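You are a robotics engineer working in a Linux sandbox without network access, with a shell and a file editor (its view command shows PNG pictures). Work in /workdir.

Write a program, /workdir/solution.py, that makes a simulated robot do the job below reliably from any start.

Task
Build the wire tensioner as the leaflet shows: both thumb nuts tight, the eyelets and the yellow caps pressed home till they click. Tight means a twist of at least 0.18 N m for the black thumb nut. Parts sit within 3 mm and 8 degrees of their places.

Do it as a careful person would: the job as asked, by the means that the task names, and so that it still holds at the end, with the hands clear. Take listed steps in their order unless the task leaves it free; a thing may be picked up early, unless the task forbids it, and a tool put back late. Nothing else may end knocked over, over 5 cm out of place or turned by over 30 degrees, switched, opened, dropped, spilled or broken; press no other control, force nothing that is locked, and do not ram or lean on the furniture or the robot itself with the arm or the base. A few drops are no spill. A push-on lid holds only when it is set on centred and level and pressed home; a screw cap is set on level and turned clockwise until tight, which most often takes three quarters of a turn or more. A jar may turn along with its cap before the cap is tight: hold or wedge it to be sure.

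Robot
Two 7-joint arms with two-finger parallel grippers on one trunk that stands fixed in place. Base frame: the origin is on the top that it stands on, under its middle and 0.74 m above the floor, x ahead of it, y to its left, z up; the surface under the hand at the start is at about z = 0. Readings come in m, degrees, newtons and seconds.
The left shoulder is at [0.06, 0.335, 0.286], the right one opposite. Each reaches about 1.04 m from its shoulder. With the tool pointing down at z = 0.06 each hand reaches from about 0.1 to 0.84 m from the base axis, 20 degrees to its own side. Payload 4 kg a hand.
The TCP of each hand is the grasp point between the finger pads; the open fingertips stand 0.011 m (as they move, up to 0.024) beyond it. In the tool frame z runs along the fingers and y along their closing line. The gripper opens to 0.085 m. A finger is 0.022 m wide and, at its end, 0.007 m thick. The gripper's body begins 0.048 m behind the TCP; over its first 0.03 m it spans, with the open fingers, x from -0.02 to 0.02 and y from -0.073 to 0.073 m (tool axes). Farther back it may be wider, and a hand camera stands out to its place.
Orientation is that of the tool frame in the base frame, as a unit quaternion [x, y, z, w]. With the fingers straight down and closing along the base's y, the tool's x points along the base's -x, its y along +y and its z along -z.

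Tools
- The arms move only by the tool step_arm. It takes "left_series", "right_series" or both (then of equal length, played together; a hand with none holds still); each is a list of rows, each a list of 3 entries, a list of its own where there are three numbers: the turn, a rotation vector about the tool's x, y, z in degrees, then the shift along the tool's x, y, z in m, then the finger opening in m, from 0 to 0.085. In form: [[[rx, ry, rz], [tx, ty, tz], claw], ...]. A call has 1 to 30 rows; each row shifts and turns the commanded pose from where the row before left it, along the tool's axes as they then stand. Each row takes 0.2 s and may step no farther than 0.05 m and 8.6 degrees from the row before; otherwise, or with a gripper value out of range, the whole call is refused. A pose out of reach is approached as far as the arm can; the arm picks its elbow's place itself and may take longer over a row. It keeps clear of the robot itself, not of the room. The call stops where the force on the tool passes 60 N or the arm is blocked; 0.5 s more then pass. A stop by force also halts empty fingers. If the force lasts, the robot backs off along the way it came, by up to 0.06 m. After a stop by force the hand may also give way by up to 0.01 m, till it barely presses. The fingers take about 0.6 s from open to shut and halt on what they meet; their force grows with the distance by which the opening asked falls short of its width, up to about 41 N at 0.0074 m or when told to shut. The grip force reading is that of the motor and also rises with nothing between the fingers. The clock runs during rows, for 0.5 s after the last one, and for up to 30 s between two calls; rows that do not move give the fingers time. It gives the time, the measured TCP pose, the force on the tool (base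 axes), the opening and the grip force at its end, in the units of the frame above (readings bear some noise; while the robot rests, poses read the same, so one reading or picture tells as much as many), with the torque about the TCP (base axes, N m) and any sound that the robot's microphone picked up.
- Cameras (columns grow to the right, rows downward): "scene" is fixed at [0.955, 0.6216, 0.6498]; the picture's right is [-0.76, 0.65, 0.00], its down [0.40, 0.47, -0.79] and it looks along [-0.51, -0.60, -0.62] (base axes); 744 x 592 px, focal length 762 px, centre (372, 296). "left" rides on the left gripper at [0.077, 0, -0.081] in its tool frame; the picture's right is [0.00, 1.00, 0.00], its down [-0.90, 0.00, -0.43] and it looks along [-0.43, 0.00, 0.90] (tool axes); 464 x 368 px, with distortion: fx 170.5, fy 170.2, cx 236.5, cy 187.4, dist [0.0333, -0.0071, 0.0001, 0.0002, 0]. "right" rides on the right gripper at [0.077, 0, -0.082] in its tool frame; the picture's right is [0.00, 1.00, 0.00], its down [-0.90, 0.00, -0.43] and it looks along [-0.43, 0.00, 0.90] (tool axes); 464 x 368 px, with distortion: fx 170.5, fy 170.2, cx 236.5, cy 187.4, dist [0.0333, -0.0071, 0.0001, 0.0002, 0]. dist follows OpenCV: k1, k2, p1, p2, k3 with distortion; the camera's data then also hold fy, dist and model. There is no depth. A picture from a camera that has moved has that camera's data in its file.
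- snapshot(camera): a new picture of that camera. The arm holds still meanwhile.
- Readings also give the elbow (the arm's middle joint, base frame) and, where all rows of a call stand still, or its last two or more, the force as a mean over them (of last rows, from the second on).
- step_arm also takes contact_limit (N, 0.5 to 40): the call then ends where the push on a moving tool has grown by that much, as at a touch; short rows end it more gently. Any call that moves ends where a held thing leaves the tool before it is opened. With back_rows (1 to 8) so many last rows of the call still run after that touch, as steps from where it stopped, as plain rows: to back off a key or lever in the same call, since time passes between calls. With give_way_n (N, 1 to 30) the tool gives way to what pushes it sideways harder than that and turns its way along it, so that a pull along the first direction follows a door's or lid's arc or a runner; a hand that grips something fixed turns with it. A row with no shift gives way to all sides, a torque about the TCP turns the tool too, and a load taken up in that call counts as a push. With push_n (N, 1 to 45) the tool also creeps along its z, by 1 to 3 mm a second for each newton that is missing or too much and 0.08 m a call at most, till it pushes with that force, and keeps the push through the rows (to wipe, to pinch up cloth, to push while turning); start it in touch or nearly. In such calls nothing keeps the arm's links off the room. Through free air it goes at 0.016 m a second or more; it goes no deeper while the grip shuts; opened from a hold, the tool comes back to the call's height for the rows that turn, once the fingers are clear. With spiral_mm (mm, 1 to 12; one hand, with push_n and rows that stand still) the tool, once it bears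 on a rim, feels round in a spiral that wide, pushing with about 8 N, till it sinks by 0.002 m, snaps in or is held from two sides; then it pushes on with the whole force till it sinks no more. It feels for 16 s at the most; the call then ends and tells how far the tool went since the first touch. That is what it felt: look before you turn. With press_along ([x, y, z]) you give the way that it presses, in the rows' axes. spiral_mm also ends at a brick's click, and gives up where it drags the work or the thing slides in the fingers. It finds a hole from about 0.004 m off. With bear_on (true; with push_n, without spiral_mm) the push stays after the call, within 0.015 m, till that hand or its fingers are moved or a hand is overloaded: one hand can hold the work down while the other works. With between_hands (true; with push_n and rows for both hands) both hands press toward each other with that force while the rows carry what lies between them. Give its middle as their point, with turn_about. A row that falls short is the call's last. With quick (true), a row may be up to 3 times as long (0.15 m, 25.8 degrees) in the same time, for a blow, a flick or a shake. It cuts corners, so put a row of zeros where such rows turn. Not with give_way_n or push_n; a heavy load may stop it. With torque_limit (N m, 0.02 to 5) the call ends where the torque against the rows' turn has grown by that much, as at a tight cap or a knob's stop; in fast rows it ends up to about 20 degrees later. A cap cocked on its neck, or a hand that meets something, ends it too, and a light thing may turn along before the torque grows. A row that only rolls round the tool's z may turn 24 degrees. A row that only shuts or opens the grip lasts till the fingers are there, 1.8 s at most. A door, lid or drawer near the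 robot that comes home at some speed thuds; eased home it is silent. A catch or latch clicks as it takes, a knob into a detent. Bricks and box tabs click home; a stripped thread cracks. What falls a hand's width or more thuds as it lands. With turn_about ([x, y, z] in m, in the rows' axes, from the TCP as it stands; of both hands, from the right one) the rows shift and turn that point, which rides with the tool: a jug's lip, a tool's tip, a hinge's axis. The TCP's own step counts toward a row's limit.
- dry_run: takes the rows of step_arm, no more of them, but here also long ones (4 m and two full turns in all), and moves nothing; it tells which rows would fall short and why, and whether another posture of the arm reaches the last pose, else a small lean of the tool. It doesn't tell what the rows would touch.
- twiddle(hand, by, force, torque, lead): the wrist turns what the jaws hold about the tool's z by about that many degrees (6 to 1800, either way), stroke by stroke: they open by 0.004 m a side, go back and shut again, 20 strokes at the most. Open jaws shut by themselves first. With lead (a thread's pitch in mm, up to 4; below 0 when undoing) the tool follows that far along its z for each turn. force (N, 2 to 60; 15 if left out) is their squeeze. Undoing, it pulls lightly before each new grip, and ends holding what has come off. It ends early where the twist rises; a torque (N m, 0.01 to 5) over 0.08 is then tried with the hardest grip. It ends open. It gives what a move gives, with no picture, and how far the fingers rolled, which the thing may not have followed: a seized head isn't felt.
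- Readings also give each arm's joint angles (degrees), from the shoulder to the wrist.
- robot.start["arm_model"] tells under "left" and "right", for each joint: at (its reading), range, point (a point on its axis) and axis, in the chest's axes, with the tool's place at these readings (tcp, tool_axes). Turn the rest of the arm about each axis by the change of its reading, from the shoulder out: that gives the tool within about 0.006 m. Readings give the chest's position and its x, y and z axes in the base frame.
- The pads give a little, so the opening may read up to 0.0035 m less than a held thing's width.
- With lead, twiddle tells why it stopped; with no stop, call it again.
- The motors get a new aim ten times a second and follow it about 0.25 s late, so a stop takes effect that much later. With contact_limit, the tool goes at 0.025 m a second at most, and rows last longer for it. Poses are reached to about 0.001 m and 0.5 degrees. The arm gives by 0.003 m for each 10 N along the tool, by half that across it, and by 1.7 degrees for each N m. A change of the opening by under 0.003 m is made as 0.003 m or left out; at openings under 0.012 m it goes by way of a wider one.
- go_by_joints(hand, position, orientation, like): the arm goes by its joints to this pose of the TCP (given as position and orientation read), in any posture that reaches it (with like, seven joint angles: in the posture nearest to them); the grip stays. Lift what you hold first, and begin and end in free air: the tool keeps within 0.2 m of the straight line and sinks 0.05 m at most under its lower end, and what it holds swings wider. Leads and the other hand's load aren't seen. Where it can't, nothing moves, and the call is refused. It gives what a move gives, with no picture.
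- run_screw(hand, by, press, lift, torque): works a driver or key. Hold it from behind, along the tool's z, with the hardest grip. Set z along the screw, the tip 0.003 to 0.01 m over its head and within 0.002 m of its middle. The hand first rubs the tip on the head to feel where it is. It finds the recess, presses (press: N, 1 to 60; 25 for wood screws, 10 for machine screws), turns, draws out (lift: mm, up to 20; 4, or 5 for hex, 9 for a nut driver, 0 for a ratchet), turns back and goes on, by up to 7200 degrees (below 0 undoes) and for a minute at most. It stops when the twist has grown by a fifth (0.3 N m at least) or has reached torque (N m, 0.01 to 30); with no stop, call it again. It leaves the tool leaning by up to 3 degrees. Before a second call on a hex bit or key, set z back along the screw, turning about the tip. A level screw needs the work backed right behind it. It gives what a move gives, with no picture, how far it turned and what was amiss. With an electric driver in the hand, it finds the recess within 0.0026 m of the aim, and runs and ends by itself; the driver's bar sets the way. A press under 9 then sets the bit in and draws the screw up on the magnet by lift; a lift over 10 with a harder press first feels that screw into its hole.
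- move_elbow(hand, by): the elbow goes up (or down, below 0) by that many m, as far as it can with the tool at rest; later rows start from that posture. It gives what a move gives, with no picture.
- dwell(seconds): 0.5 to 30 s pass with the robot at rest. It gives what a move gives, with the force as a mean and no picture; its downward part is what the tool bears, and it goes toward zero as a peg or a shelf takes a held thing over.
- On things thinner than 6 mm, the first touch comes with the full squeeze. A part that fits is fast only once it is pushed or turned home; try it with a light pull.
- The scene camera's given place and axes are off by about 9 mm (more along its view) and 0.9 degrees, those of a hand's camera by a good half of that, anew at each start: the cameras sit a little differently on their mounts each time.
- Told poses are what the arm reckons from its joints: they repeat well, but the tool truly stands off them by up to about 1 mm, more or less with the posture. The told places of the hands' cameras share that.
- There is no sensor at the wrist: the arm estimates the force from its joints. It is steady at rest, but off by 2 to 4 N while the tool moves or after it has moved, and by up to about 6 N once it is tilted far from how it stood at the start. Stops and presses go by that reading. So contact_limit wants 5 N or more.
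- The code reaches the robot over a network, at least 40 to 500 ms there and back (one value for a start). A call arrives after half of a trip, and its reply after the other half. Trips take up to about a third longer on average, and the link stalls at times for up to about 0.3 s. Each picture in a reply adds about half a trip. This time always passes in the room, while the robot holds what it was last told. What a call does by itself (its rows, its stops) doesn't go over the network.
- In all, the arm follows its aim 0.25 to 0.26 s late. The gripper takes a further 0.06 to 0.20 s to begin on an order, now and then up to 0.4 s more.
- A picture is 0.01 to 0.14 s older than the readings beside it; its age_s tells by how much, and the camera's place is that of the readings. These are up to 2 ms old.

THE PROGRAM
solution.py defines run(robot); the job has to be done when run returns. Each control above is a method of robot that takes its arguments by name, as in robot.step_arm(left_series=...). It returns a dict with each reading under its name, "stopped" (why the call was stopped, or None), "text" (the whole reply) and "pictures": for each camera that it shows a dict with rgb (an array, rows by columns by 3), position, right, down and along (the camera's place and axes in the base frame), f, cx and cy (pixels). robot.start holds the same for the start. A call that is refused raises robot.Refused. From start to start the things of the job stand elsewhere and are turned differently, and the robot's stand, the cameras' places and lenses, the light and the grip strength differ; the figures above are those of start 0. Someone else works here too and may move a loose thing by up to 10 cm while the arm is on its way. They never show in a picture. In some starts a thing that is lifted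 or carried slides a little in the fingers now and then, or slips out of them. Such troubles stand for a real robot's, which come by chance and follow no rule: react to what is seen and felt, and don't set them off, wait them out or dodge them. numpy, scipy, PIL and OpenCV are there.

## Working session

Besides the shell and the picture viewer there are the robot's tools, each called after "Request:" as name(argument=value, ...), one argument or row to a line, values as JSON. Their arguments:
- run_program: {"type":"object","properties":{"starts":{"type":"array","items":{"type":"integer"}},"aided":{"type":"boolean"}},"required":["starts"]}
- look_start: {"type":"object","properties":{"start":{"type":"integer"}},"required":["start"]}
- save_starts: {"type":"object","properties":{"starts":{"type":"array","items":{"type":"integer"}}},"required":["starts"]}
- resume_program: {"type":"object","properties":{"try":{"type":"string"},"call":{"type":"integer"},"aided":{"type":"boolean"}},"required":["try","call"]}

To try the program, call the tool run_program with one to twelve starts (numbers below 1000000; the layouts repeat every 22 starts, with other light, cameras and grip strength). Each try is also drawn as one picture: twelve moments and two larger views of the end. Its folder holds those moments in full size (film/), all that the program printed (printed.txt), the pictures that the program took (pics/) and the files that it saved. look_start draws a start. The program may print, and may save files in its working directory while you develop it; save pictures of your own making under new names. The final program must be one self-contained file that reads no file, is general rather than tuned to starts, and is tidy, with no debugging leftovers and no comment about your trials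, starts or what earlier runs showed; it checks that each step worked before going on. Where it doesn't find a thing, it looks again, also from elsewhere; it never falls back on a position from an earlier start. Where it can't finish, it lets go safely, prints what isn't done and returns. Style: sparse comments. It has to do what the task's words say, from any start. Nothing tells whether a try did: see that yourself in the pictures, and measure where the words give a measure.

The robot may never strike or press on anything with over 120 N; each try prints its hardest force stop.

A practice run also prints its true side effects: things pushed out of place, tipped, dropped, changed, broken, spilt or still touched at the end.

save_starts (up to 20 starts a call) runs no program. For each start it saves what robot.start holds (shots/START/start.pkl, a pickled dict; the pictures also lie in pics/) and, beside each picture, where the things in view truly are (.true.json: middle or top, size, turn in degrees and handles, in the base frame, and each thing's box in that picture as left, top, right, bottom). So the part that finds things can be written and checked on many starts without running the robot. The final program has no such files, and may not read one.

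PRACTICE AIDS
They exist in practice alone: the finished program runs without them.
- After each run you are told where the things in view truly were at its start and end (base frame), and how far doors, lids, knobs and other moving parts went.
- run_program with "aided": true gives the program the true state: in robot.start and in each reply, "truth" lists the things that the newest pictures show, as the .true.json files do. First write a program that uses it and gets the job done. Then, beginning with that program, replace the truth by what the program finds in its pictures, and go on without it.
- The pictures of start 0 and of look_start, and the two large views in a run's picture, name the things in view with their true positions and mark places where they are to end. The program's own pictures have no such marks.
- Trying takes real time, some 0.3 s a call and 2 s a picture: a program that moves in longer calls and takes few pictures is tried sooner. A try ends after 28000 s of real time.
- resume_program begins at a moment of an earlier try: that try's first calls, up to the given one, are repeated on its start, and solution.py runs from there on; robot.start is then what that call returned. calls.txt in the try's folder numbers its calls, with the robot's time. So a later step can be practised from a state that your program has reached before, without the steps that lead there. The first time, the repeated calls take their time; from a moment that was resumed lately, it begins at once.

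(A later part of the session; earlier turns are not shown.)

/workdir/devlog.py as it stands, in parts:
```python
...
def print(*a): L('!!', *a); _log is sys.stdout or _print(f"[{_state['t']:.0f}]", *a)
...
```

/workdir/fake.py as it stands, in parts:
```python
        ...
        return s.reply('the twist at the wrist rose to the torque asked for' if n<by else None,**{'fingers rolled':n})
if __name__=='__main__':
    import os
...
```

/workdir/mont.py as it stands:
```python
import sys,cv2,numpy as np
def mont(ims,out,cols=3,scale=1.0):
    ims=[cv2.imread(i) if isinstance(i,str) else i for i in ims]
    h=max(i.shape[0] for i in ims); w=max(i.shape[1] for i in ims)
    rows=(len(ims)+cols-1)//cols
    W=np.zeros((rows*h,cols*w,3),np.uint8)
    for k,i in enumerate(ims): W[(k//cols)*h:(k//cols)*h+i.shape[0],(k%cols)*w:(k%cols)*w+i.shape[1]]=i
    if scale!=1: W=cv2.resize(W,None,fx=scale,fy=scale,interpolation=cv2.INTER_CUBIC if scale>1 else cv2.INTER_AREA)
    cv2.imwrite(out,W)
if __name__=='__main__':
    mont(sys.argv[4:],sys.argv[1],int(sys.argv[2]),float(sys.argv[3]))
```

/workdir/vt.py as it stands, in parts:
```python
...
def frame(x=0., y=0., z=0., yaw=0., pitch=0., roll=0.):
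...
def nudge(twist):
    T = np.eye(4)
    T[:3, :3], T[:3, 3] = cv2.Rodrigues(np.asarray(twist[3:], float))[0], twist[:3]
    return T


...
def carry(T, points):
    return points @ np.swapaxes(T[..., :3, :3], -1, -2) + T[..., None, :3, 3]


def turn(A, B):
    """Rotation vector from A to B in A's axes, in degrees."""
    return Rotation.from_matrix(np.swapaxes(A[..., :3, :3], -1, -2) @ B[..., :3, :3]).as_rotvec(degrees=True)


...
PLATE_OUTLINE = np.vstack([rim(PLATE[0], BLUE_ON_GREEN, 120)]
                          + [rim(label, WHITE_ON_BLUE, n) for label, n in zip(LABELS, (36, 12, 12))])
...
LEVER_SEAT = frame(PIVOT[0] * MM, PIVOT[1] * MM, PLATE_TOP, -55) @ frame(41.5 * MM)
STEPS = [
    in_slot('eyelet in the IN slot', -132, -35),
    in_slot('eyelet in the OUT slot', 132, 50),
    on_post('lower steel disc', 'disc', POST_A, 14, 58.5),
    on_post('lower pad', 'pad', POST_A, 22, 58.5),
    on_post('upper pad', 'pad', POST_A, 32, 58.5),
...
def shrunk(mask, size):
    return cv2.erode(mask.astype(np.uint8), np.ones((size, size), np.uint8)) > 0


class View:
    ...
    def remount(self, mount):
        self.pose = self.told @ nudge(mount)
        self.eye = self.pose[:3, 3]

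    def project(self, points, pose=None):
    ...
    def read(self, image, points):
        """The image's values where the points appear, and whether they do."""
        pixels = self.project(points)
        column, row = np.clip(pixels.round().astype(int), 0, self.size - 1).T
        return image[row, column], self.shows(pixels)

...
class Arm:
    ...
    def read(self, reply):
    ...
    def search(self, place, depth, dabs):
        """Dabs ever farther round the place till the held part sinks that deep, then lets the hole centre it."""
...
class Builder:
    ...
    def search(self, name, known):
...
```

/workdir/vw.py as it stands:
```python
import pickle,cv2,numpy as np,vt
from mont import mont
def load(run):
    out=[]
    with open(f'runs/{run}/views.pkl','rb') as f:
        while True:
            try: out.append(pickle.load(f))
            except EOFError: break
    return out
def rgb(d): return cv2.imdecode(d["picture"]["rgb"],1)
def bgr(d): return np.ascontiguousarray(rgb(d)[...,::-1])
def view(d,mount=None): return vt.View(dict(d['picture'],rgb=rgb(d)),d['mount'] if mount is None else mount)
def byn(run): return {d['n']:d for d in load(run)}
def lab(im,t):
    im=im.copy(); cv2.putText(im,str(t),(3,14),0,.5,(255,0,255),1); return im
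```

View /workdir/m.png

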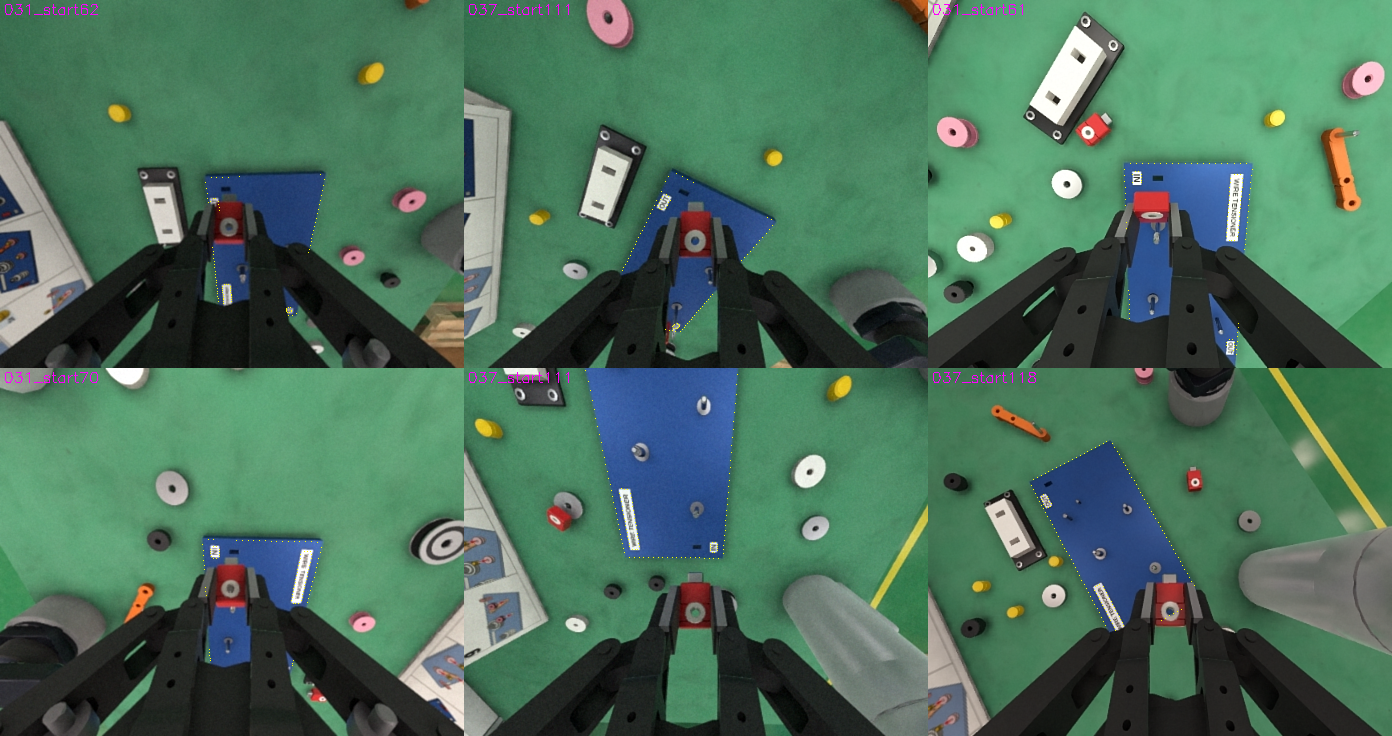

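```bash
cd /workdir; cat > t_cal.py <<'E'
import re,glob,sys,pickle
from vw import *
from vt import *
import vt
out=[]
for d in sorted(glob.glob('runs/03[167]_*')):
    run=d[5:]
    try: D=load(run)
    except Exception as e: continue
    if not D[0]['truth']: continue
    t=[t for t in D[0]['truth'] if 'plate' in t['name']]
    if not t: continue
    log=open(d+'/log.txt').read()
    for side in ('left','right'):
        cal=[x for x in D if x['side']==side and 'get_bearings' in x['where'] and 'views_of_plate' in x['where']]
        later=[x for x in D if x['side']==side and 'follow_plate' in x['where']]
        out.append(dict(run=run,side=side,cal=cal,later=later,truth=t[0]))
    L=re.findall(r'located \d \(([-\d.]+),([-\d.]+),[-\d.]+ y([-\d.]+)\) \[(.*?)\] \[(.*?)\]',log)[:2]
    print(run,' | '.join(f"{float(l[0])-t[0]['centre'][0]*1e3:5.1f} {float(l[1])-t[0]['centre'][1]*1e3:5.1f} {(float(l[2])-t[0]['yaw']+180)%360-180:5.1f} {l[3]:18} {l[4]:20}" for l in L))
pickle.dump(out,open('cal_sets.pkl','wb'))
E
python t_cal.py; ls -la cal_sets.pkl
```

```text
031_start61  -0.8  -0.4   1.9 8.9 5.1 4.          0.18  0.27 -0.98    |  -0.1  -0.9   0.9 -0.7 -4.4  2.9     -0.    0.1  -0.23   
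031_start62  -0.4   1.5  -1.6  4.6  2.8 -6.9     -0.33  0.38  1.6     |  -0.3   0.4   0.7  0.9 -1.3 -6.7     -0.08  0.27 -1.51   
031_start63   0.0  -1.0   0.4  3.5 -4.3  1.9      0.13 -0.12 -0.48    |  -0.6  -0.1   0.3  1.8  3.6 -3.9     -0.33  0.08 -0.25   
031_start64  -0.4   1.1  -0.7  0.1 -2.3  6.5     -0.4  -0.47  0.63    |   0.2  -0.3  -0.6   0.9   2.9 -10.3  -0.02  0.09  0.14   
031_start65   0.2   0.2  -0.6  7.6 -0.1  0.6     -0.29  0.61  0.98    |   0.2  -0.3   1.0 -1.9 -0.4 -0.1     -0.01  0.04 -1.14   
031_start66  -0.5  -0.1   0.1  2.7 -1.4 -4.9     0.01 0.65 0.38       |  -0.1  -0.1  -0.1  5.1  1.2 -5.1     -0.45  0.02  0.61   
031_start68  -0.7   0.4  -0.3  0.5 -2.2  5.5     -0.12 -0.33  0.35    |   0.2  -0.3  -0.2 -3.  -3.7  9.      0.42 0.03 0.6       
031_start70   0.6  -0.6  -0.2 -0.7 -1.5 -1.1      0.6  -0.18  0.17    |   0.2  -1.3   1.2  5.2  6.4 -5.7     -0.26  0.18 -1.21   
031_start74   0.5   0.2  -0.1 -3.7  0.1 -2.       0.09  0.05 -0.06    |   0.4  -0.5  -0.3 -1.   5.8 -5.9     -0.48  0.09  0.09   
031_start79   0.2  -1.3  -1.3  0.6 -2.7  4.3     -0.06 -0.15  1.14    |   0.1  -1.2   0.6 -5.1  1.3 -8.1      0.32  0.04 -0.85   
031_start80   0.6   0.7  -0.9 -0.4  0.4  6.7     -0.27 -0.26  0.74    |  -1.5   0.3  -1.4  3.8  2.7 -2.4      0.23 -0.73  1.48   
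031_start82   0.9   1.0   0.4 2.8 2.6 1.3         0.05 -0.25  0.26    |   1.5  -1.0  -0.2 -1.7 -2.8 -4.4     -0.29 -0.52  0.55   
036_start0   0.6  -0.1  -0.1 -3.3 -1.8 -2.2     -0.39  0.13 -0.43    |   0.3  -0.1  -0.1 1.7 0.1 4.9         0.2  -0.1   0.15   
036_start1   0.1  -2.2   1.1  0.9  9.4 -7.8     -0.19  0.29 -0.47    |   0.3   0.4   0.4 -6.2 -5.7  0.      -0.13  1.06 -0.62   
036_start2   0.2  -1.0  -1.4  1.6  4.4 -5.7     -0.1  -0.05  1.53    |   0.6   0.1   0.2  0.7 -4.   4.      -0.18  0.18 -0.31   
036_start3   1.4   0.5  -0.6  1.6  4.2 -2.9      0.06 -0.12  0.15    |  -0.5   0.1   0.8 -0.   3.  -5.9     -0.11  0.78 -0.75   
036_start4   0.5  -0.0   0.1  0.5 -6.2 -0.6      0.13 -0.39  0.58    |  -0.5  -0.2   0.4 -0.5 -3.7 -1.2      1.16  0.2  -1.06   
036_start5   0.3   1.0   0.0  3.5 -0.3 -0.6     -0.06  0.3   0.24    |  -0.2  -0.6   1.2  0.2 -1.5  2.5      0.03  0.94 -1.52   
036_start6   0.0   0.6   0.5 3.3 1.4 0.9        -0.25  0.01 -0.05    |  -0.5  -0.4   1.4  1.2  6.6 -9.4     -0.01 -0.33 -0.8    
036_start7   0.2   0.3  -0.6  4.3 -2.9 -7.6      0.08 -0.26  0.19    |   0.5  -0.6  -1.2 -0.1  0.6  4.3      0.59 -0.08  0.91   
036_start8   1.6  -1.1  -0.7  0.6 -2.8 -9.7     -0.12  0.14  0.27    |  -0.3   0.6   0.2 -1.2 -1.2  0.9     -0.11 -0.4  -0.75   
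036_start9   1.8  -0.1  -0.8 -0.5 -0.2  2.7     0.23 0.38 0.96       |  -0.2  -0.2   0.8  2.5 -5.9  1.2     -0.11 -0.01 -0.32   
037_start111  -0.5   0.3  -1.9  5.2 -5.   4.8     -0.31 -0.84  1.79    |  -1.0  -0.3   0.6 -0.2  1.   6.7      0.15 -0.12 -0.51   
037_start112   0.0  -1.1  -0.6 -3.6  2.9  3.1     -0.96  0.35  1.16    |  -0.3  -0.6   0.7  1.   5.9 -4.1      0.38  0.02 -0.38   
037_start116  -0.5  -1.5   0.6 -0.  -4.7 -6.8     -0.05  0.11 -0.66    |   0.6   0.3   0.8  -1.7  -9.2 -10.3  -0.52  0.47 -0.52   
037_start118   0.6   0.1   0.4 -3.  -4.4 -3.6     -0.07  0.02 -0.83    |  -0.1   0.3   0.1 1.9 3.9 7.7        -0.46  0.21  0.29   
037_start123  -0.6  -0.3  -0.1 -5.2 -3.6 -5.4      0.13 -0.25 -0.03    |   0.6   1.5   0.3  6.7  2.1 -2.6     -0.26  0.19 -0.15   
037_start124   0.9   0.0   0.3 -3.2 -6.1 -9.      -0.09  0.03 -0.59    |  -0.7   1.2   0.3 4.6 1.9 4.3        -0.47  0.3   0.25   
037_start126   0.7   0.7   0.5  2.7 -3.1 -0.1     -0.78  0.56 -0.65    |   1.3   0.2  -0.4 -5.6  1.7 10.8      0.13 -0.02  1.06   
037_start127  -0.9   0.0   0.6  0.9  8.1 -4.6     0.14 0.04 0.14       |  -1.3  -0.5   0.3  0.6  0.2 -2.6      0.27 -0.11 -0.05   
037_start128  -0.8   0.3  -0.1  3.1 -0.5 -7.2     0.   0.1  0.67       |   0.1   0.5  -0.4 -2.1  0.8  2.7     -0.31  0.22 -0.07   
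037_start129  -0.3  -0.6   0.1 -3.4  0.5  2.      -0.82  0.04 -0.33    |   1.4  -0.2   0.0 -4.9 -0.2  1.9      0.25  0.22 -0.46   
037_start130   1.4   0.4  -0.4 -0.5 -9.1  5.       0.1  -0.39 -0.07    |  -1.1   0.5   0.4 -4.2  0.3 -0.5     -0.29 -0.    0.23   
037_start131  -0.9   0.9   0.0 -3.8 -2.7 11.9     -0.73 -0.14  0.05    |   0.2  -0.1  -0.3  2.6  0.2 -4.8     -0.05  0.23  0.42   
-rw-r--r-- 1 agent agent 185643941 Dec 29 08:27 cal_sets.pkl
```

```bash
cd /workdir; cat > t_ey.py <<'E'
import re,glob,sys
for d in sorted(sum([glob.glob(f'runs/{p}_*') for p in sys.argv[2:]],[])):
    try: log=open(d+'/log.txt').read().splitlines()
    except: continue
    step=''
    for i,l in enumerate(log):
        m=re.search(r'STEP (.*) real',l)
        if m: step=m[1]
        if 'took' in l: took=l.split('op')[1]
        if 'flew' in l: fl=l.split('flew')[1].split(')')[0]
        if sys.argv[1] in step and re.search(r'\] +search (True|False)',l):
            dabs=l.split()[4:]
            pr=[x for x in log[i:i+6] if ' press ' in x]
            print(d[5:].replace('start',''),step[14:17],fl.split()[0][0],fl.split()[-1],l.split()[3][0],len(dabs),dabs[0],dabs[-1],'|',pr[0].split('press 26')[1][:70] if pr else '')
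E
python t_ey.py eyelet 028 031 036 037
```

```text
028_45 IN  l t-40 T 2 -5.1,-0.1:0.5/8 0.2,-0.8:1.4/6 |  True 7.6/11 6.8/13 5.5/16 5.4/20 1.7/14 1.4/3
028_45 OUT l t-40 T 2 -5.0,-0.7:0.2/8 -0.2,-2.2:1.7/4 |  True 8.2/10 7.9/12 6.3/12 5.7/15 5.7/18 1.4/13 1.7/1
028_47 IN  l t-40 T 2 -4.6,-0.0:0.2/9 0.3,0.9:2.2/4 |  True 6.9/7 6.1/9 2.8/8 2.8/3
028_47 OUT r t-35 T 2 4.6,-0.0:1.1/6 0.4,-0.1:2.4/3 |  True 5.7/8 4.2/12 3.0/9 1.0/10 1.0/5
028_48 IN  r t-32 T 2 5.0,0.6:-0.8/10 -0.2,1.2:2.0/5 |  True 9.1/8 8.1/10 7.4/13 6.3/13 3.1/12 3.0/3
028_48 OUT r t-35 T 2 4.9,0.5:-0.7/10 -0.2,0.4:2.1/5 |  True 8.3/8 7.4/12 6.5/13 3.7/11 2.8/0
028_50 IN  r t-32 T 2 5.4,-0.3:-0.5/9 0.7,0.4:1.5/6 |  True 9.6/11 9.2/13 7.6/14 6.9/17 6.9/20 5.6/20 2.5/18 2.7/3
028_50 OUT r t-35 T 2 5.2,-0.4:0.5/10 0.1,0.1:2.1/7 |  True 7.8/11 5.9/13 4.7/14 1.5/12 1.3/6
028_51 IN  l t-40 T 2 -3.7,-3.0:0.4/7 -0.5,0.8:1.8/5 |  True 7.1/7 6.3/11 5.5/14 1.9/10 1.9/4
028_51 OUT l t-32 T 7 -3.6,-3.1:0.6/5 0.8,-1.5:2.0/1 |  True 6.5/6 6.0/7 5.4/9 4.4/13 0.8/9 0.9/2
028_52 IN  l t-40 T 5 -5.2,-0.4:-0.0/13 0.9,0.6:1.2/10 |  True 9.6/16 9.6/19 9.5/25 3.1/12 1.6/15 1.6/5
028_52 OUT l t-45 T 2 -4.9,-0.4:1.4/7 1.1,-0.4:1.6/7 |  True 6.8/9 6.0/12 4.9/14 4.9/18 2.1/16 0.9/18 1.0/4
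028_53 IN  l t-40 T 2 -5.1,-0.2:-0.8/17 -0.1,0.3:1.9/10 |  True 9.1/15 7.4/17 6.4/19 6.3/24 2.8/19 2.9/6
028_53 OUT l t-45 T 6 -5.1,0.3:1.4/8 -1.8,0.3:2.3/7 |  True 5.8/12 5.3/14 4.1/16 1.7/14 0.5/16 0.6/6
028_57 IN  l t-40 T 3 -4.8,-0.3:2.2/6 0.3,1.6:2.1/6 |  True 4.5/10 4.1/12 2.0/13 0.4/13 0.4/6
028_57 OUT r t-35 T 2 5.2,0.2:0.4/11 -0.4,-0.3:2.4/6 |  True 6.9/10 5.7/14 5.6/17 2.1/13 1.6/4
028_58 IN  r t-40 T 4 -0.0,-5.1:-0.0/10 0.2,-1.3:1.7/7 |  True 8.2/12 7.2/13 6.6/16 5.7/19 2.5/17 2.6/4
028_58 OUT r t-35 T 2 1.0,5.0:-0.6/9 1.0,0.2:1.2/4 |  True 9.4/7 9.1/9 8.4/12 8.3/15 7.4/16 7.3/18 7.3/22 3.6/18 3.3/-3
028_59 IN  r t-40 T 2 4.9,-0.1:0.9/9 0.1,0.3:2.0/7 |  True 7.4/11 6.2/14 5.3/16 5.2/21 2.6/20 1.3/21 1.5/4
028_59 OUT l t-35 T 2 -5.1,0.4:-0.5/13 0.4,-0.3:2.3/5 |  True 7.4/9 6.8/13 6.0/17 2.3/11 2.4/4
028_60 IN  r t-40 T 2 -1.3,-5.0:-0.0/9 -0.5,-0.0:1.6/5 |  True 9.3/11 8.7/13 8.2/15 8.2/19 6.2/19 6.2/22 2.8/16 2.0/1
028_99 IN  r t50 T 2 -0.1,-5.2:5.0/-2 0.2,-0.0:1.5/4 |  False 4.4/6 4.5/8 4.4/11 4.4/14 4.3/16 4.2/18 4.1/21 4.0/24 3.9/26 3.
028_99 IN  r t-35 T 2 -0.4,5.7:-0.2/4 -0.1,0.3:1.9/2 |  True 8.2/5 7.9/6 6.8/9 6.4/11 6.0/13 3.0/10 2.4/-1
028_99 OUT r t-45 T 2 -0.0,5.0:1.0/8 -0.4,0.8:2.3/5 |  True 6.8/9 5.8/12 4.7/14 4.6/18 1.0/13 1.2/4
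031_61 IN  l t50 T 3 3.8,-3.8:0.6/6 0.8,0.4:1.4/4 |  True 9.0/8 8.8/11 8.5/13 5.6/13 5.6/16 5.3/18 4.9/20 1.4/17 1.4/1
031_61 OUT r t-35 T 2 3.3,-4.1:0.2/8 0.4,0.7:1.6/5 |  True 8.4/8 6.9/10 6.1/13 5.5/15 5.2/19 1.7/16 1.9/3
031_62 IN  l t-40 T 2 -5.0,-0.5:-0.7/13 -0.7,-0.5:1.5/8 |  True 8.4/11 7.4/14 6.5/15 3.6/12 2.9/1
031_62 OUT l t-35 T 2 -5.2,0.4:-0.5/10 0.2,-1.4:1.3/7 |  True 9.7/12 9.4/13 7.9/15 7.9/17 6.5/19 6.5/22 6.4/26 2.5/21 2.7/3
031_63 IN  r t-40 T 2 0.5,-4.7:-0.3/10 0.6,0.4:1.6/6 |  True 9.1/10 8.7/14 6.9/16 6.3/18 6.3/21 3.2/18 2.4/4
031_63 OUT l t55 T 2 0.1,-5.6:0.8/4 -0.8,-0.0:1.3/5 |  True 8.4/8 8.2/10 8.1/13 8.0/15 6.3/13 6.1/17 5.3/18 5.0/19 5.0/22 4.
031_64 IN  r t-40 T 2 0.6,-5.2:-0.2/8 -0.8,-0.1:2.0/5 |  True 8.7/10 7.6/11 6.8/15 6.3/17 2.1/12 2.2/3
031_64 OUT r t-35 T 2 0.6,4.9:0.2/8 -0.3,0.4:1.9/2 |  True 8.4/6 6.8/8 5.9/11 5.4/12 2.9/10 2.0/-1
031_65 IN  l t-40 T 2 -5.3,0.3:0.6/8 -0.1,-0.1:2.6/4 |  True 5.9/8 4.6/6 2.7/6 2.6/2
031_65 OUT r t-35 T 2 5.6,0.8:-0.3/10 0.3,0.3:1.1/6 |  True 9.7/10 7.9/12 7.3/14 7.1/17 5.2/17 2.5/18 2.5/2
031_66 IN  r t50 T 2 0.3,4.4:1.1/7 -0.5,-0.1:1.8/6 |  True 7.1/9 6.2/10 5.7/13 4.7/16 2.4/13 0.6/14 0.7/4
031_66 OUT r t50 T 2 -0.4,-4.5:1.9/1 0.1,0.2:1.6/3 |  True 7.4/6 7.3/9 7.2/11 6.5/14 6.0/14 6.0/17 4.4/16 4.3/18 4.2/20 2.8
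031_68 IN  r t-40 T 2 0.1,-4.4:0.1/10 -0.4,0.2:2.3/6 |  True 8.5/13 7.0/14 6.5/16 5.6/19 5.5/22 1.6/19 1.7/6
031_68 OUT l t55 T 2 0.2,-5.9:1.1/7 0.9,-0.1:1.2/6 |  True 8.0/9 7.3/11 7.2/12 6.8/14 5.7/16 5.6/18 4.8/18 4.6/21 4.4/23 4.
031_70 IN  r t-33 T 2 5.5,0.6:-0.8/9 -0.2,1.2:1.2/5 |  True 10.0/8 8.1/10 7.8/12 7.5/15 6.5/16 3.1/15 3.2/3
031_70 OUT r t-35 T 2 5.6,-0.3:-1.1/14 0.5,0.3:1.8/5 |  True 9.4/11 8.0/12 7.3/15 4.2/12 3.4/0
031_74 IN  l t-40 T 2 -5.3,0.5:-0.1/11 -0.7,-0.2:2.0/5 |  True 6.9/9 5.8/13 3.3/12 2.1/13 2.1/5
031_74 OUT l t-45 T 2 -5.4,-0.7:-0.5/11 0.2,-0.9:1.7/7 |  True 9.3/13 8.0/13 7.5/17 6.9/19 3.3/18 2.6/5
031_79 IN  r t-40 T 2 5.5,0.3:0.0/11 0.4,-0.1:1.8/8 |  True 8.7/12 6.8/14 6.6/16 6.6/19 2.0/15 2.1/8
031_79 OUT r t-35 T 2 4.7,0.5:-0.3/12 0.1,-0.3:1.7/6 |  True 9.2/11 8.4/14 7.1/16 6.2/20 6.1/24 2.0/19 2.1/4
031_80 IN  r t-40 T 4 0.0,-5.0:0.2/13 0.0,-0.9:1.7/8 |  True 8.2/12 7.6/14 6.8/17 5.9/21 5.9/26 2.4/22 2.6/4
031_80 OUT l t-35 T 2 1.4,4.7:-0.8/9 -0.3,0.1:1.8/4 |  True 9.5/9 8.3/10 8.3/12 7.1/14 7.0/17 7.0/19 2.9/15 3.0/1Traceback (most recent call last):
  File "/workdir/t_ey.py", line 14, in <module>
    print(d[5:].replace('start',''),step[14:17],fl.split()[0][0],fl.split()[-1],l.split()[3][0],len(dabs),dabs[0],dabs[-1],'|',pr[0].split('press 26')[1][:70] if pr else '')
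                                                                                                                               ~~~~~~~~~~~~~~~~~~~~~~~^^^
IndexError: list index out of range
```

```bash
cd /workdir; cat > t_cal2.py <<'E'
import re,glob,sys,pickle,functools
from vw import *
from vt import *
names=[s.name for s in STEPS]
def fit2(views, outline, pose, reaches, prior=None, free=(0,1,5), base=np.zeros(6), near=None):
    free = list(free) + (list(range(6, 12)) if prior is not None else [])
    state = np.zeros(12)
    stiffness = np.array([30, 30, 30, 3, 3, 3]+([prior[0]]*3+[prior[1]]*3 if prior is not None else []))[free]
    def misfit(values):
        placed = pose @ nudge(values[:6])
        for view in views: view.remount(base+values[6:])
        return np.concatenate([((view.project(carry(placed, points)) - found) * across).sum(1)
                               for view, (points, found, across, _) in zip(views, edges)])
    for view in views: view.remount(base)
    for reach in reaches:
        edges = [view.edges(outline, pose @ nudge(state[:6]), reach) for view in views]
        weight = np.concatenate([edge[3] for edge in edges])
        errors = misfit(state)
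        slopes = np.array([(misfit(state + 1e-5 * np.eye(12)[k]) - errors) / 1e-5 for k in free])
        change = np.zeros(len(free))
        for _ in range(6):
            pull = slopes * weight / (1 + ((errors + change @ slopes) / max(.3, reach / 3 - .3)) ** 2)
            change = -np.linalg.solve(pull @ slopes.T + np.diag(stiffness ** 2), pull @ errors + stiffness**2*state[free])
        state[free] += change
        errors = misfit(state)
    support = ((weight > 0) & (abs(errors) < .7)).sum() / max(len(weight), len(outline) / 2)
    return pose @ nudge(state[:6]), support, base+state[6:]
def TP(t): return frame(t['centre'][0],t['centre'][1],0,t['yaw'])
if __name__=='__main__':
    sets=pickle.load(open('cal_sets.pkl','rb'))[int(sys.argv[1])::2]
    CAL=[(30,3),(150,60),(200,150),(300,300),(300,600)]
    FOL=[None,(1500,600),(700,300),(300,150)]
    res={}
    for s in sets:
        steps={}; 
        for l in open(f"runs/{s['run']}/log.txt"):
            m=re.search(r'STEP (.*) real',l)
            if m: step=STEPS[names.index(m[1])]
            if '  plate (' in l: steps[int(l[1:].split()[0])]=step
        cal=[view(d) for d in s['cal']]
        later=[]
        for d in s['later']:
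            t=[t for t in d['truth'] or () if 'plate' in t['name']]
            if t and d['n'] in steps and d['load']:
                v=view(d); plate=TP(t[0]); beside_hand = shrunk(v.image.max(2) > 70, 5) | shrunk(v.ground, 3)
                st=steps[d['n']]
                later.append((d,v,plate,PLATE_OUTLINE[v.read(beside_hand, carry(plate, PLATE_OUTLINE[:, :3]))[0]],LEVER_SEAT@st.seat if st.on_lever else st.seat,st))
        for c in CAL:
            p,sup,mount=fit2(cal,PLATE_OUTLINE,TP(s['truth']),(12,8,5,3,2,1.5,1.5),c)
            res.setdefault((c,'yaw'),[]).append((s['run'],s['side'],turn(TP(s['truth']),p)[2],sup,mount))
            for f in FOL:
                for d,v,plate,outline,seat,st in later:
                    p,sup,_=fit2([v],outline,plate,(6,3,1.5,1.5),f,base=mount)
                    res.setdefault((c,f),[]).append((s['run'],d['n'],st.kind,(p@seat-plate@seat)[:2,3]*1e3,turn(plate,p)[2],sup))
    pickle.dump(res,open(f'cal_res{sys.argv[1]}.pkl','wb'))
E
export OMP_NUM_THREADS=1 OPENBLAS_NUM_THREADS=1; time (python t_cal2.py 0 & python t_cal2.py 1; wait)
cat > t_cal3.py <<'E'
import pickle,numpy as np
a,b=[pickle.load(open(f'cal_res{i}.pkl','rb')) for i in (0,1)]
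for k in a:
    r=a[k]+b[k]
    if k[1]=='yaw': print(k,'rms',np.std([x[2] for x in r]).round(2),'sup',np.mean([x[3] for x in r]).round(3),'mount sd',(np.std([x[4] for x in r],0)*[1e3,1e3,1e3,57.3,57.3,57.3]).round(2))
    else:
        e=np.array([np.linalg.norm(x[3]) for x in r]); ey=np.array([x[2]=='eyelet' for x in r])
        print('   ',k[1],len(e),'all',np.sqrt((e**2).mean()).round(2),np.percentile(e,[50,90,99]).round(2),'eyelet',np.sqrt((e[ey]**2).mean()).round(2),np.percentile(e[ey],[50,90,100]).round(2),'yaw',np.std([x[4] for x in r]).round(2),'sup',np.mean([x[5] for x in r]).round(3))
E
python t_cal3.py
```

```text
((30, 3), 'yaw') rms 0.73 sup 0.99 mount sd [3.21 3.84 5.35 0.34 0.34 0.73]
    None 289 all 1.26 [0.98 2.   2.62] eyelet 1.56 [1.41 2.38 3.09] yaw 0.7 sup 0.912
    (1500, 600) 289 all 1.22 [0.92 2.01 2.44] eyelet 1.48 [1.27 2.17 3.2 ] yaw 0.7 sup 0.918
    (700, 300) 289 all 1.2 [0.94 1.88 2.37] eyelet 1.39 [1.13 2.13 2.97] yaw 0.7 sup 0.919
    (300, 150) 289 all 1.21 [0.94 1.93 2.49] eyelet 1.35 [1.22 2.13 2.88] yaw 0.7 sup 0.92
((150, 60), 'yaw') rms 0.45 sup 0.99 mount sd [3.12 3.78 5.34 0.33 0.29 0.36]
    None 289 all 1.19 [0.92 1.86 2.54] eyelet 1.37 [1.09 2.2  3.07] yaw 0.41 sup 0.914
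    (1500, 600) 289 all 1.16 [0.9  1.8  2.32] eyelet 1.3 [1.06 1.87 3.01] yaw 0.41 sup 0.918
    (700, 300) 289 all 1.13 [0.89 1.79 2.35] eyelet 1.23 [0.94 1.85 2.94] yaw 0.41 sup 0.919
    (300, 150) 289 all 1.14 [0.88 1.78 2.44] eyelet 1.2 [0.8  1.84 3.03] yaw 0.41 sup 0.92
((200, 150), 'yaw') rms 0.39 sup 0.989 mount sd [3.1  3.77 5.34 0.29 0.25 0.14]
    None 289 all 1.2 [0.95 1.83 2.66] eyelet 1.4 [1.17 2.27 3.1 ] yaw 0.36 sup 0.913
    (1500, 600) 289 all 1.17 [0.95 1.82 2.5 ] eyelet 1.34 [1.12 1.96 3.05] yaw 0.36 sup 0.918
    (700, 300) 289 all 1.15 [0.92 1.89 2.54] eyelet 1.28 [0.96 1.94 2.98] yaw 0.36 sup 0.919
    (300, 150) 289 all 1.18 [0.93 1.82 2.61] eyelet 1.24 [0.95 2.   2.93] yaw 0.36 sup 0.92
((300, 300), 'yaw') rms 0.4 sup 0.987 mount sd [3.17 3.8  5.33 0.2  0.18 0.07]
    None 289 all 1.21 [0.97 1.9  2.7 ] eyelet 1.43 [1.17 2.35 3.16] yaw 0.38 sup 0.907
    (1500, 600) 289 all 1.2 [0.97 1.89 2.55] eyelet 1.39 [1.1  2.12 3.1 ] yaw 0.37 sup 0.915
    (700, 300) 289 all 1.21 [0.96 1.92 2.56] eyelet 1.35 [0.98 2.21 3.07] yaw 0.37 sup 0.919
    (300, 150) 289 all 1.29 [1.02 1.98 2.88] eyelet 1.34 [1.02 2.18 3.04] yaw 0.37 sup 0.92
((300, 600), 'yaw') rms 0.4 sup 0.981 mount sd [3.48 4.03 5.35 0.08 0.08 0.03]
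    None 289 all 1.26 [1.02 1.97 2.71] eyelet 1.51 [1.3  2.45 3.23] yaw 0.39 sup 0.89
    (1500, 600) 289 all 1.25 [1.03 1.94 2.59] eyelet 1.46 [1.2  2.2  3.16] yaw 0.39 sup 0.907
    (700, 300) 289 all 1.28 [1.03 2.01 2.59] eyelet 1.44 [1.11 2.22 3.19] yaw 0.38 sup 0.915
    (300, 150) 289 all 1.47 [1.21 2.21 3.21] eyelet 1.48 [1.28 2.28 3.2 ] yaw 0.38 sup 0.919
real	0m31.563s
user	0m50.542s
sys	0m0.312s
```

```bash
cd /workdir; cat > t_pr.py <<'E'
import re,glob,sys
for d in sorted(sum([glob.glob(f'runs/{p}_*') for p in sys.argv[1:]],[])):
    try: log=open(d+'/log.txt').read().splitlines()
    except: continue
    step=''
    for i,l in enumerate(log):
        m=re.search(r'STEP (.*) real',l)
        if m: step=m[1]
        if 'press 26 False' in l or 'press 52' in l or 'does not go on' in l or 'not stayed' in l:
            t=l.split('] ',1)[1].split()
            print(d[5:].replace('start',''),l.split()[0],step[:22],'|',' '.join(t if len(t)<10 else t[:4]+['..']+t[-4:]))
E
python t_pr.py 028 031 033 034 036 037
```

```text
028_51 [464 cap on the dancer arm | press 26 False 3.1/7 .. 1.8/22 0.6/24 -0.1/27 -0.1/5
028_52 [487 cap over the plate pul | press 26 False 3.6/6 .. 2.0/24 0.3/25 0.3/29 0.6/1
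028_52 [510 cap over the plate pul | press 52 False 5.1/6 .. 3.3/47 3.0/48 2.9/52 4.6/5
028_52 [532 cap over the plate pul | press 52 False 3.5/4 .. 2.8/45 2.7/48 2.7/52 4.3/3
028_52 [554 cap over the plate pul | press 52 False 4.2/4 .. 3.1/47 3.1/50 3.0/54 4.5/5
028_53 [459 cap over the plate pul | press 26 False 4.1/8 .. 2.9/22 1.0/24 1.0/27 1.2/1
028_53 [481 cap over the plate pul | press 52 False 4.9/6 .. 2.7/48 2.6/52 2.6/56 4.0/6
028_53 [502 cap over the plate pul | press 52 True 4.0/3 .. 2.8/48 2.8/51 2.8/55 4.9/5
028_99 [75 eyelet in the IN slot | press 26 False 4.4/6 .. 4.0/24 3.9/26 3.9/29 4.4/2
028_99 [87 eyelet in the IN slot | press 52 False 2.9/0 0.4/1 -1.8/1 -1.5/1
028_99 [88 eyelet in the IN slot | !! the eyelet in .. has not stayed on
031_61 [514 cap over the plate pul | press 52 False 2.0/-1 .. 0.1/25 0.1/28 -0.0/31 0.1/1
031_61 [515 cap over the plate pul | !! the cap over .. has not stayed on
031_62 [473 thumb nut over the whe | !! the thumb nut .. has not stayed on
031_65 [302 thumb nut over the dis | !! the thumb nut .. has not stayed on
031_66 [193 lower pad | !! the lower pad has not stayed on
031_68 [181 upper steel disc | !! the upper steel disc has not stayed on
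031_74 [317 thumb nut over the dis | !! the thumb nut .. has not stayed on
031_74 [626 thumb nut over the dis | !! the thumb nut .. does not go on
031_74 [680 thumb nut over the dis | !! the thumb nut .. does not go on
031_80 [190 lower pad | !! the lower pad has not stayed on
031_82 [446 thumb nut over the whe | !! the thumb nut .. has not stayed on
037_111 [600 cap on the dancer arm | press 26 False 2.6/8 .. 2.4/21 2.5/25 2.2/26 2.2/2
037_111 [615 cap on the dancer arm | press 52 True 6.1/5 .. 5.7/20 5.4/25 4.5/27 5.3/5
037_112 [254 tension wheel | !! the tension wheel has not stayed on
037_116 [269 lower pad | !! the lower pad has not stayed on
037_116 [398 thumb nut over the dis | !! the thumb nut .. has not stayed on
037_116 [653 cap over the plate pul | press 52 False 1.8/-1 .. 0.1/29 0.1/33 -0.0/37 -0.1/1
037_116 [654 cap over the plate pul | !! the cap over .. has not stayed on
037_118 [74 eyelet in the IN slot | press 26 False 9.0/14 8.9/20 8.8/26 8.7/31 8.3/2
037_118 [88 eyelet in the IN slot | press 52 False 2.1/-1 0.1/-2 -2.4/-1 -1.9/-1
037_118 [89 eyelet in the IN slot | !! the eyelet in .. has not stayed on
037_118 [280 eyelet in the IN slot | press 26 False 9.7/29 9.9/18
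037_118 [280 eyelet in the IN slot | !! the eyelet in .. does not go on
037_118 [337 eyelet in the IN slot | press 26 False 10.2/17 10.1/23 10.1/28 10.4/5
037_118 [337 eyelet in the IN slot | !! the eyelet in .. does not go on
037_123 [153 lower pad | !! the lower pad has not stayed on
037_123 [634 cap over the plate pul | press 26 False 3.5/4 .. 2.3/17 0.4/18 -0.1/20 0.1/2
037_123 [649 cap over the plate pul | press 52 True 6.3/5 .. 5.9/20 5.5/24 5.1/26 5.1/2
037_123 [682 cap on the pivot | press 52 False 1.9/1 -0.2/1 0.1/1
037_123 [683 cap on the pivot | !! the cap on .. has not stayed on
037_123 [769 cap on the pivot | press 26 False 3.7/6 .. 3.4/16 2.1/16 -0.1/16 0.1/0
037_123 [784 cap on the pivot | press 52 True 6.1/4 .. 5.8/17 5.6/20 4.7/22 5.1/2
037_123 [824 cap on the dancer arm | press 26 False 3.6/7 .. 1.2/21 1.2/24 1.1/28 1.4/2
037_123 [841 cap on the dancer arm | press 52 True 6.2/4 .. 5.6/21 5.5/24 4.6/26 5.4/2
037_128 [101 eyelet in the OUT slot | press 26 False 8.8/7 .. 8.7/22 8.7/25 8.7/29 9.0/0
037_128 [101 eyelet in the OUT slot | !! the eyelet in .. does not go on
037_128 [468 pulley on the plate | !! the pulley on .. has not stayed on
037_129 [424 cap over the plate pul | press 52 False 2.5/2 .. 0.1/32 0.1/35 -0.0/38 0.2/2
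037_129 [425 cap over the plate pul | !! the cap over .. has not stayed on
037_130 [129 lower steel disc | !! the lower steel disc has not stayed on
037_130 [377 dancer arm | !! the dancer arm has not stayed on
037_130 [512 pulley on the dancer a | !! the pulley on .. has not stayed on
037_130 [603 cap on the pivot | press 52 False 2.2/-1 -0.1/-1 0.1/-1
037_130 [604 cap on the pivot | !! the cap on .. has not stayed on
037_130 [634 cap on the pivot | press 26 False 3.7/8 .. 3.5/21 3.5/24 3.0/27 3.2/3
037_130 [650 cap on the pivot | press 52 True 5.5/6 .. 5.1/22 5.1/24 4.3/27 4.5/4
037_131 [625 cap on the pivot | press 52 False 2.6/2 0.4/2 -0.3/4 -0.3/2
037_131 [626 cap on the pivot | !! the cap on .. has not stayed on
```

```bash
cd /workdir; grep -v "flew\|move_elbow" runs/037_start118/log.txt | cut -c1-400 | sed -n 76,135p
```

```text
[243 454s]     feel free [ 0.3 -0.1  0.9] F 1.8
[246 456s]   took (449.3,52.5,0.0 y-119.3) s0.78 op 22.0 in hand [-0.5  0.   0.6]
[248 459s]     plate (246.0,151.8,0.0 y-89.6) [([0.245, 0.15], -90.0)] uncovered 0 lever 
[278 510s]     search True -1.6,-0.5:-0.1/28 2.4,-0.4:0.3/27 2.4,-0.3:0.3/27 2.4,-0.4:0.3/26 2.9,-0.3:0.2/27 1.9,-0.7:0.3/27 3.8,-1.0:0.4/26 2.6,1.3:0.2/27 2.0,-1.1:0.3/24 2.9,-1.1:0.2/26 1.7,-0.3:0.2/28 2.8,-1.1:0.5/25 3.4,1.3:0.3/27 1.2,-1.0:0.5/26 4.9,-0.8:0.3/26 1.5,1.7:0.3/27 2.1,-1.8:0.5/23 5.0,1.2:0.3/26 0.4,0.4:0.4/27 4.2,-2.2:0.3/23 3.0,2.6:0.6/27 0.4,-2.0:0.5/22 5.5,-0.4:0.2/27 0.4,1.4:0
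[278 510s]     threaded True [ 2.3 -3.5  7.8] rest 4.0 entry 9.0
[280 512s]     press 26 False 9.7/29 9.9/18
[280 512s] !! the eyelet in the IN slot does not go on
[280 512s] STEP eyelet in the IN slot real 515
[287 524s]     feel touch [-0.4 -0.1  3.4] F 4.2
[287 524s]     let go, part at (374.6,-100.3,2.4 y-134.9)
[291 528s]   aside (408,-67,92 h-135 t50)
[298 539s]   examined eyelet -> eyelet (374.5,-99.6,0.0 y-134.2)  tilt 0 doubt 0 [('e eyelet', [0.375, -0.099, 0.007], 90)]
[298 539s]   pick left eyelet (374.5,-99.6,0.0 y-134.2) (386,-88,25 h-134 t50) direct e5.2 s1.00 w0.97
[303 550s]     feel free [-0.6  0.7 -0.5] F 2.5
[306 552s]   took (372.9,-98.7,0.0 y-134.4) s0.76 op 22.0 in hand [0.5 0.  0.1]
[308 556s]     plate (245.9,152.1,0.0 y-89.7) [([0.245, 0.15], -90.0)] uncovered 0 lever 
[333 598s]     search True -5.0,0.4:-0.3/16 -0.3,0.0:-0.2/16 -1.0,1.2:0.1/13 0.1,-0.5:0.2/13 0.6,1.4:0.2/13 -2.0,0.5:0.4/13 1.0,-0.9:0.3/13 -0.6,2.5:0.3/10 -1.3,-1.8:0.3/12 1.7,1.9:0.5/9 -2.4,1.0:0.5/13 0.8,-2.3:0.7/12 0.4,2.9:0.6/14 -2.2,-1.0:0.6/14 3.1,-0.2:0.4/10 -1.6,2.8:0.7/11 -0.6,-2.2:0.7/12 2.1,2.6:0.6/11 -3.2,0.9:0.9/10 2.1,-2.1:1.0/12
[333 598s]     threaded True [ 2.1 -2.   8.3] rest 4.0 entry 9.0
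[337 602s]     press 26 False 10.2/17 10.1/23 10.1/28 10.4/5
[337 602s] !! the eyelet in the IN slot does not go on
[337 602s] STEP eyelet in the IN slot real 618
[342 613s]     feel touch [0.6 0.4 2.8] F 2.4
[342 613s]     let go, part at (375.5,-99.7,1.9 y-135.1)
[346 616s]   aside (409,-66,91 h-135 t50)
[353 627s]   examined eyelet -> eyelet (375.5,-99.2,0.0 y-133.6)  tilt 0 doubt 0 [('e eyelet', [0.376, -0.099, 0.007], 90)]
[353 627s]   pick left eyelet (375.5,-99.2,0.0 y-133.6) (386,-88,25 h-134 t50) direct e6.2 s1.00 w0.96
[358 638s]     feel free [ 0.3 -0.1  0.4] F 2.7
[361 640s]   took (374.3,-98.5,0.0 y-134.6) s0.85 op 22.0 in hand [-0.2  0.   0.3]
[363 643s]     plate (245.9,152.0,0.0 y-89.6) [([0.245, 0.15], -90.0)] uncovered 0 lever 
[378 671s]     search True -5.2,0.2:-0.2/11 -0.7,0.1:0.0/10 -0.9,0.3:0.1/12 0.1,-1.6:0.1/9 0.8,0.9:0.0/10 -1.4,0.1:0.5/10 1.4,-1.1:0.2/11 -0.6,2.3:0.4/11 -0.7,-2.5:0.3/13 2.5,0.7:0.4/12 -2.4,0.8:0.5/9 1.2,-3.5:2.4/6
[378 671s]     threaded True [ 1.2 -3.6  6.6] rest 4.0 entry 9.0
[383 676s]     step_arm {} (211.0,260.4,38.3 y-89.8) F [-4.2, 0.3, 17.5] op 0.022 q  ['heard: snap']
[384 676s]     press 26 True 7.8/12 6.8/14 5.7/18 3.2/15 1.4/18 1.6/5
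[384 676s]     let go, part at (210.8,286.5,22.8 y89.3)
[386 678s] STEP eyelet in the OUT slot real 698
[387 679s]   search for eyelet 0
[396 703s]   examined eyelet -> eyelet (231.0,319.3,0.0 y-150.2)  tilt 0 doubt 0 [('e eyelet', [0.231, 0.32, 0.007], 90)]
[396 703s] !! found no eyelet that can be taken and fitted
[396 703s] STEP eyelet in the OUT slot real 719
[408 720s]   located 4 (245.1,150.5,0.0 y-89.9) [1.9 3.9 7.7] [-0.46  0.21  0.29]
[415 734s]   examined eyelet -> eyelet (231.1,319.0,0.0 y-151.5)  tilt 0 doubt 0 [('e eyelet', [0.231, 0.32, 0.007], 90)]
[415 734s] !! found no eyelet that can be taken and fitted
[415 734s] STEP eyelet in the OUT slot real 743
[428 751s]   located 4 (245.1,150.2,0.0 y-89.9) [1.9 3.9 7.7] [-0.46  0.21  0.29]
[435 765s]   examined eyelet -> eyelet (231.0,319.4,0.0 y-151.0)  tilt 0 doubt 0 [('e eyelet', [0.231, 0.32, 0.007], 90)]
[435 765s] !! found no eyelet that can be taken and fitted
[435 765s] STEP eyelet in the OUT slot real 767
[448 782s]   located 4 (245.1,150.2,0.0 y-89.9) [1.9 3.9 7.7] [-0.46  0.21  0.29]
[454 795s]   examined eyelet -> eyelet (231.1,318.9,0.0 y-150.8)  tilt 0 doubt 0 [('e eyelet', [0.231, 0.32, 0.007], 90)]
[454 795s] !! found no eyelet that can be taken and fitted
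[454 795s] STEP eyelet in the OUT slot real 792
[467 814s]   located 4 (245.0,150.3,0.0 y-89.9) [1.9 3.9 7.7] [-0.46  0.21  0.29]
[474 828s]   examined eyelet -> eyelet (230.9,319.1,0.0 y-151.4)  tilt 0 doubt 0 [('e eyelet', [0.231, 0.32, 0.007], 90)]
[474 828s] !! found no eyelet that can be taken and fitted
[474 828s] STEP eyelet in the OUT slot real 818
[487 845s]   located 4 (245.1,150.3,0.0 y-89.9) [1.9 3.9 7.7] [-0.46  0.21  0.29]
[493 858s]   examined eyelet -> eyelet (231.2,319.1,0.0 y-151.6)  tilt 0 doubt 0 [('e eyelet', [0.231, 0.32, 0.007], 90)]
[493 858s] !! found no eyelet that can be taken and fitted
[493 858s] STEP eyelet in the OUT slot real 841
[506 878s]   located 4 (245.0,150.2,0.0 y-89.8) [1.9 3.9 7.7] [-0.46  0.21  0.29]
```

```bash
cd /workdir; grep -n "STEP upper steel" runs/037_start124/log.txt | head -2; awk '/STEP upper pad/{f=1} f' runs/037_start124/log.txt | cut -c1-260 | grep -v "^.*STEP upper steel disc real" | head -70 | tail -48; grep BEARINGS runs/037_start124/log.txt
```

```text
179:[242 415s] STEP upper steel disc real 495
182:[242 415s] STEP upper steel disc real 499
[242 415s] !! no clear way for the left arm
[242 415s]   pick right disc (151.7,113.2,0.0 y0.0) (152,113,24 h75 t0) direct e3.1 s1.00 w0.54
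[242 415s] !! no clear way for the left arm
[242 415s]   pick right disc (151.7,113.2,0.0 y0.0) (152,113,24 h75 t0) direct e3.1 s1.00 w0.54
[242 415s] !! no clear way for the left arm
[242 415s]   pick right disc (151.7,113.2,0.0 y0.0) (152,113,24 h75 t0) direct e3.1 s1.00 w0.54
[242 415s] !! no clear way for the left arm
[242 415s]   pick right disc (151.7,113.2,0.0 y0.0) (152,113,24 h75 t0) direct e3.1 s1.00 w0.54
[242 415s] !! no clear way for the left arm
[242 415s]   pick right disc (151.7,113.2,0.0 y0.0) (152,113,24 h75 t0) direct e3.1 s1.00 w0.54
[242 415s] !! no clear way for the left arm
[242 415s]   pick right disc (151.7,113.2,0.0 y0.0) (152,113,24 h75 t0) direct e3.1 s1.00 w0.54
[242 415s] !! no clear way for the left arm
[242 415s]   pick right disc (151.7,113.2,0.0 y0.0) (152,113,24 h75 t0) direct e3.1 s1.00 w0.54
[242 415s] !! no clear way for the left arm
[242 415s]   pick right disc (151.7,113.2,0.0 y0.0) (152,113,24 h75 t0) direct e3.1 s1.00 w0.54
[242 415s] !! no clear way for the left arm
[242 415s]   pick right disc (151.7,113.2,0.0 y0.0) (152,113,24 h75 t0) direct e3.1 s1.00 w0.54
[242 415s] !! no clear way for the left arm
[242 415s]   pick right disc (151.7,113.2,0.0 y0.0) (152,113,24 h75 t0) direct e3.1 s1.00 w0.54
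[242 415s] !! no clear way for the left arm
[242 415s]   pick right disc (151.7,113.2,0.0 y0.0) (152,113,24 h75 t0) direct e3.1 s1.00 w0.54
[242 415s] !! no clear way for the left arm
[242 415s]   pick right disc (151.7,113.2,0.0 y0.0) (152,113,24 h75 t0) direct e3.1 s1.00 w0.54
[242 415s] !! no clear way for the left arm
[242 415s]   pick right disc (151.7,113.2,0.0 y0.0) (152,113,24 h75 t0) direct e3.1 s1.00 w0.54
[242 415s] !! no clear way for the left arm
[242 415s]   pick right disc (151.7,113.2,0.0 y0.0) (152,113,24 h75 t0) direct e3.1 s1.00 w0.54
[242 415s] !! no clear way for the left arm
[242 415s]   pick right disc (151.7,113.2,0.0 y0.0) (152,113,24 h75 t0) direct e3.1 s1.00 w0.54
[242 415s] !! no clear way for the left arm
[242 415s]   pick right disc (151.7,113.2,0.0 y0.0) (152,113,24 h75 t0) direct e3.1 s1.00 w0.54
[242 415s] !! no clear way for the left arm
[242 415s]   pick right disc (151.7,113.2,0.0 y0.0) (152,113,24 h75 t0) direct e3.1 s1.00 w0.54
[242 415s] !! no clear way for the left arm
[242 415s]   pick right disc (151.7,113.2,0.0 y0.0) (152,113,24 h75 t0) direct e3.1 s1.00 w0.54
[242 415s] !! no clear way for the left arm
[242 415s]   pick right disc (151.7,113.2,0.0 y0.0) (152,113,24 h75 t0) direct e3.1 s1.00 w0.54
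[242 415s] !! no clear way for the left arm
[242 415s]   pick right disc (151.7,113.2,0.0 y0.0) (152,113,24 h75 t0) direct e3.1 s1.00 w0.54
[242 415s] !! no clear way for the left arm
[242 415s]   pick right disc (151.7,113.2,0.0 y0.0) (152,113,24 h75 t0) direct e3.1 s1.00 w0.54
[242 415s] !! no clear way for the left arm
[242 415s]   pick right disc (151.7,113.2,0.0 y0.0) (152,113,24 h75 t0) direct e3.1 s1.00 w0.54
[242 415s] !! no clear way for the left arm
[242 415s]   pick right disc (151.7,113.2,0.0 y0.0) (152,113,24 h75 t0) direct e3.1 s1.00 w0.54
[242 415s] !! no clear way for the left arm
[242 415s] !! not done: upper steel disc, tension wheel, thumb nut over the discs, thumb nut over the wheel, dancer arm, pulley on the plate, pulley on the dancer arm, cap over the plate pulley, cap on the pivot, cap on the dancer arm
[31 68s] BEARINGS (524.7,277.3,0.0 y89.6) cap 886,44; eyelet 708,177; pulley 716,44; cap 610,131; pulley 516,168; lever 719,-269; cap 440,55; eyelet 358,115; plain 543,81; pad 423,146; pad 381,59; nut 432,-213; nut 258,125; disc 193,-160; wheel 208,21; plain 505,-700; plain 677,-532; plain 677,-701; plain 151,-528; disc 150,115
```

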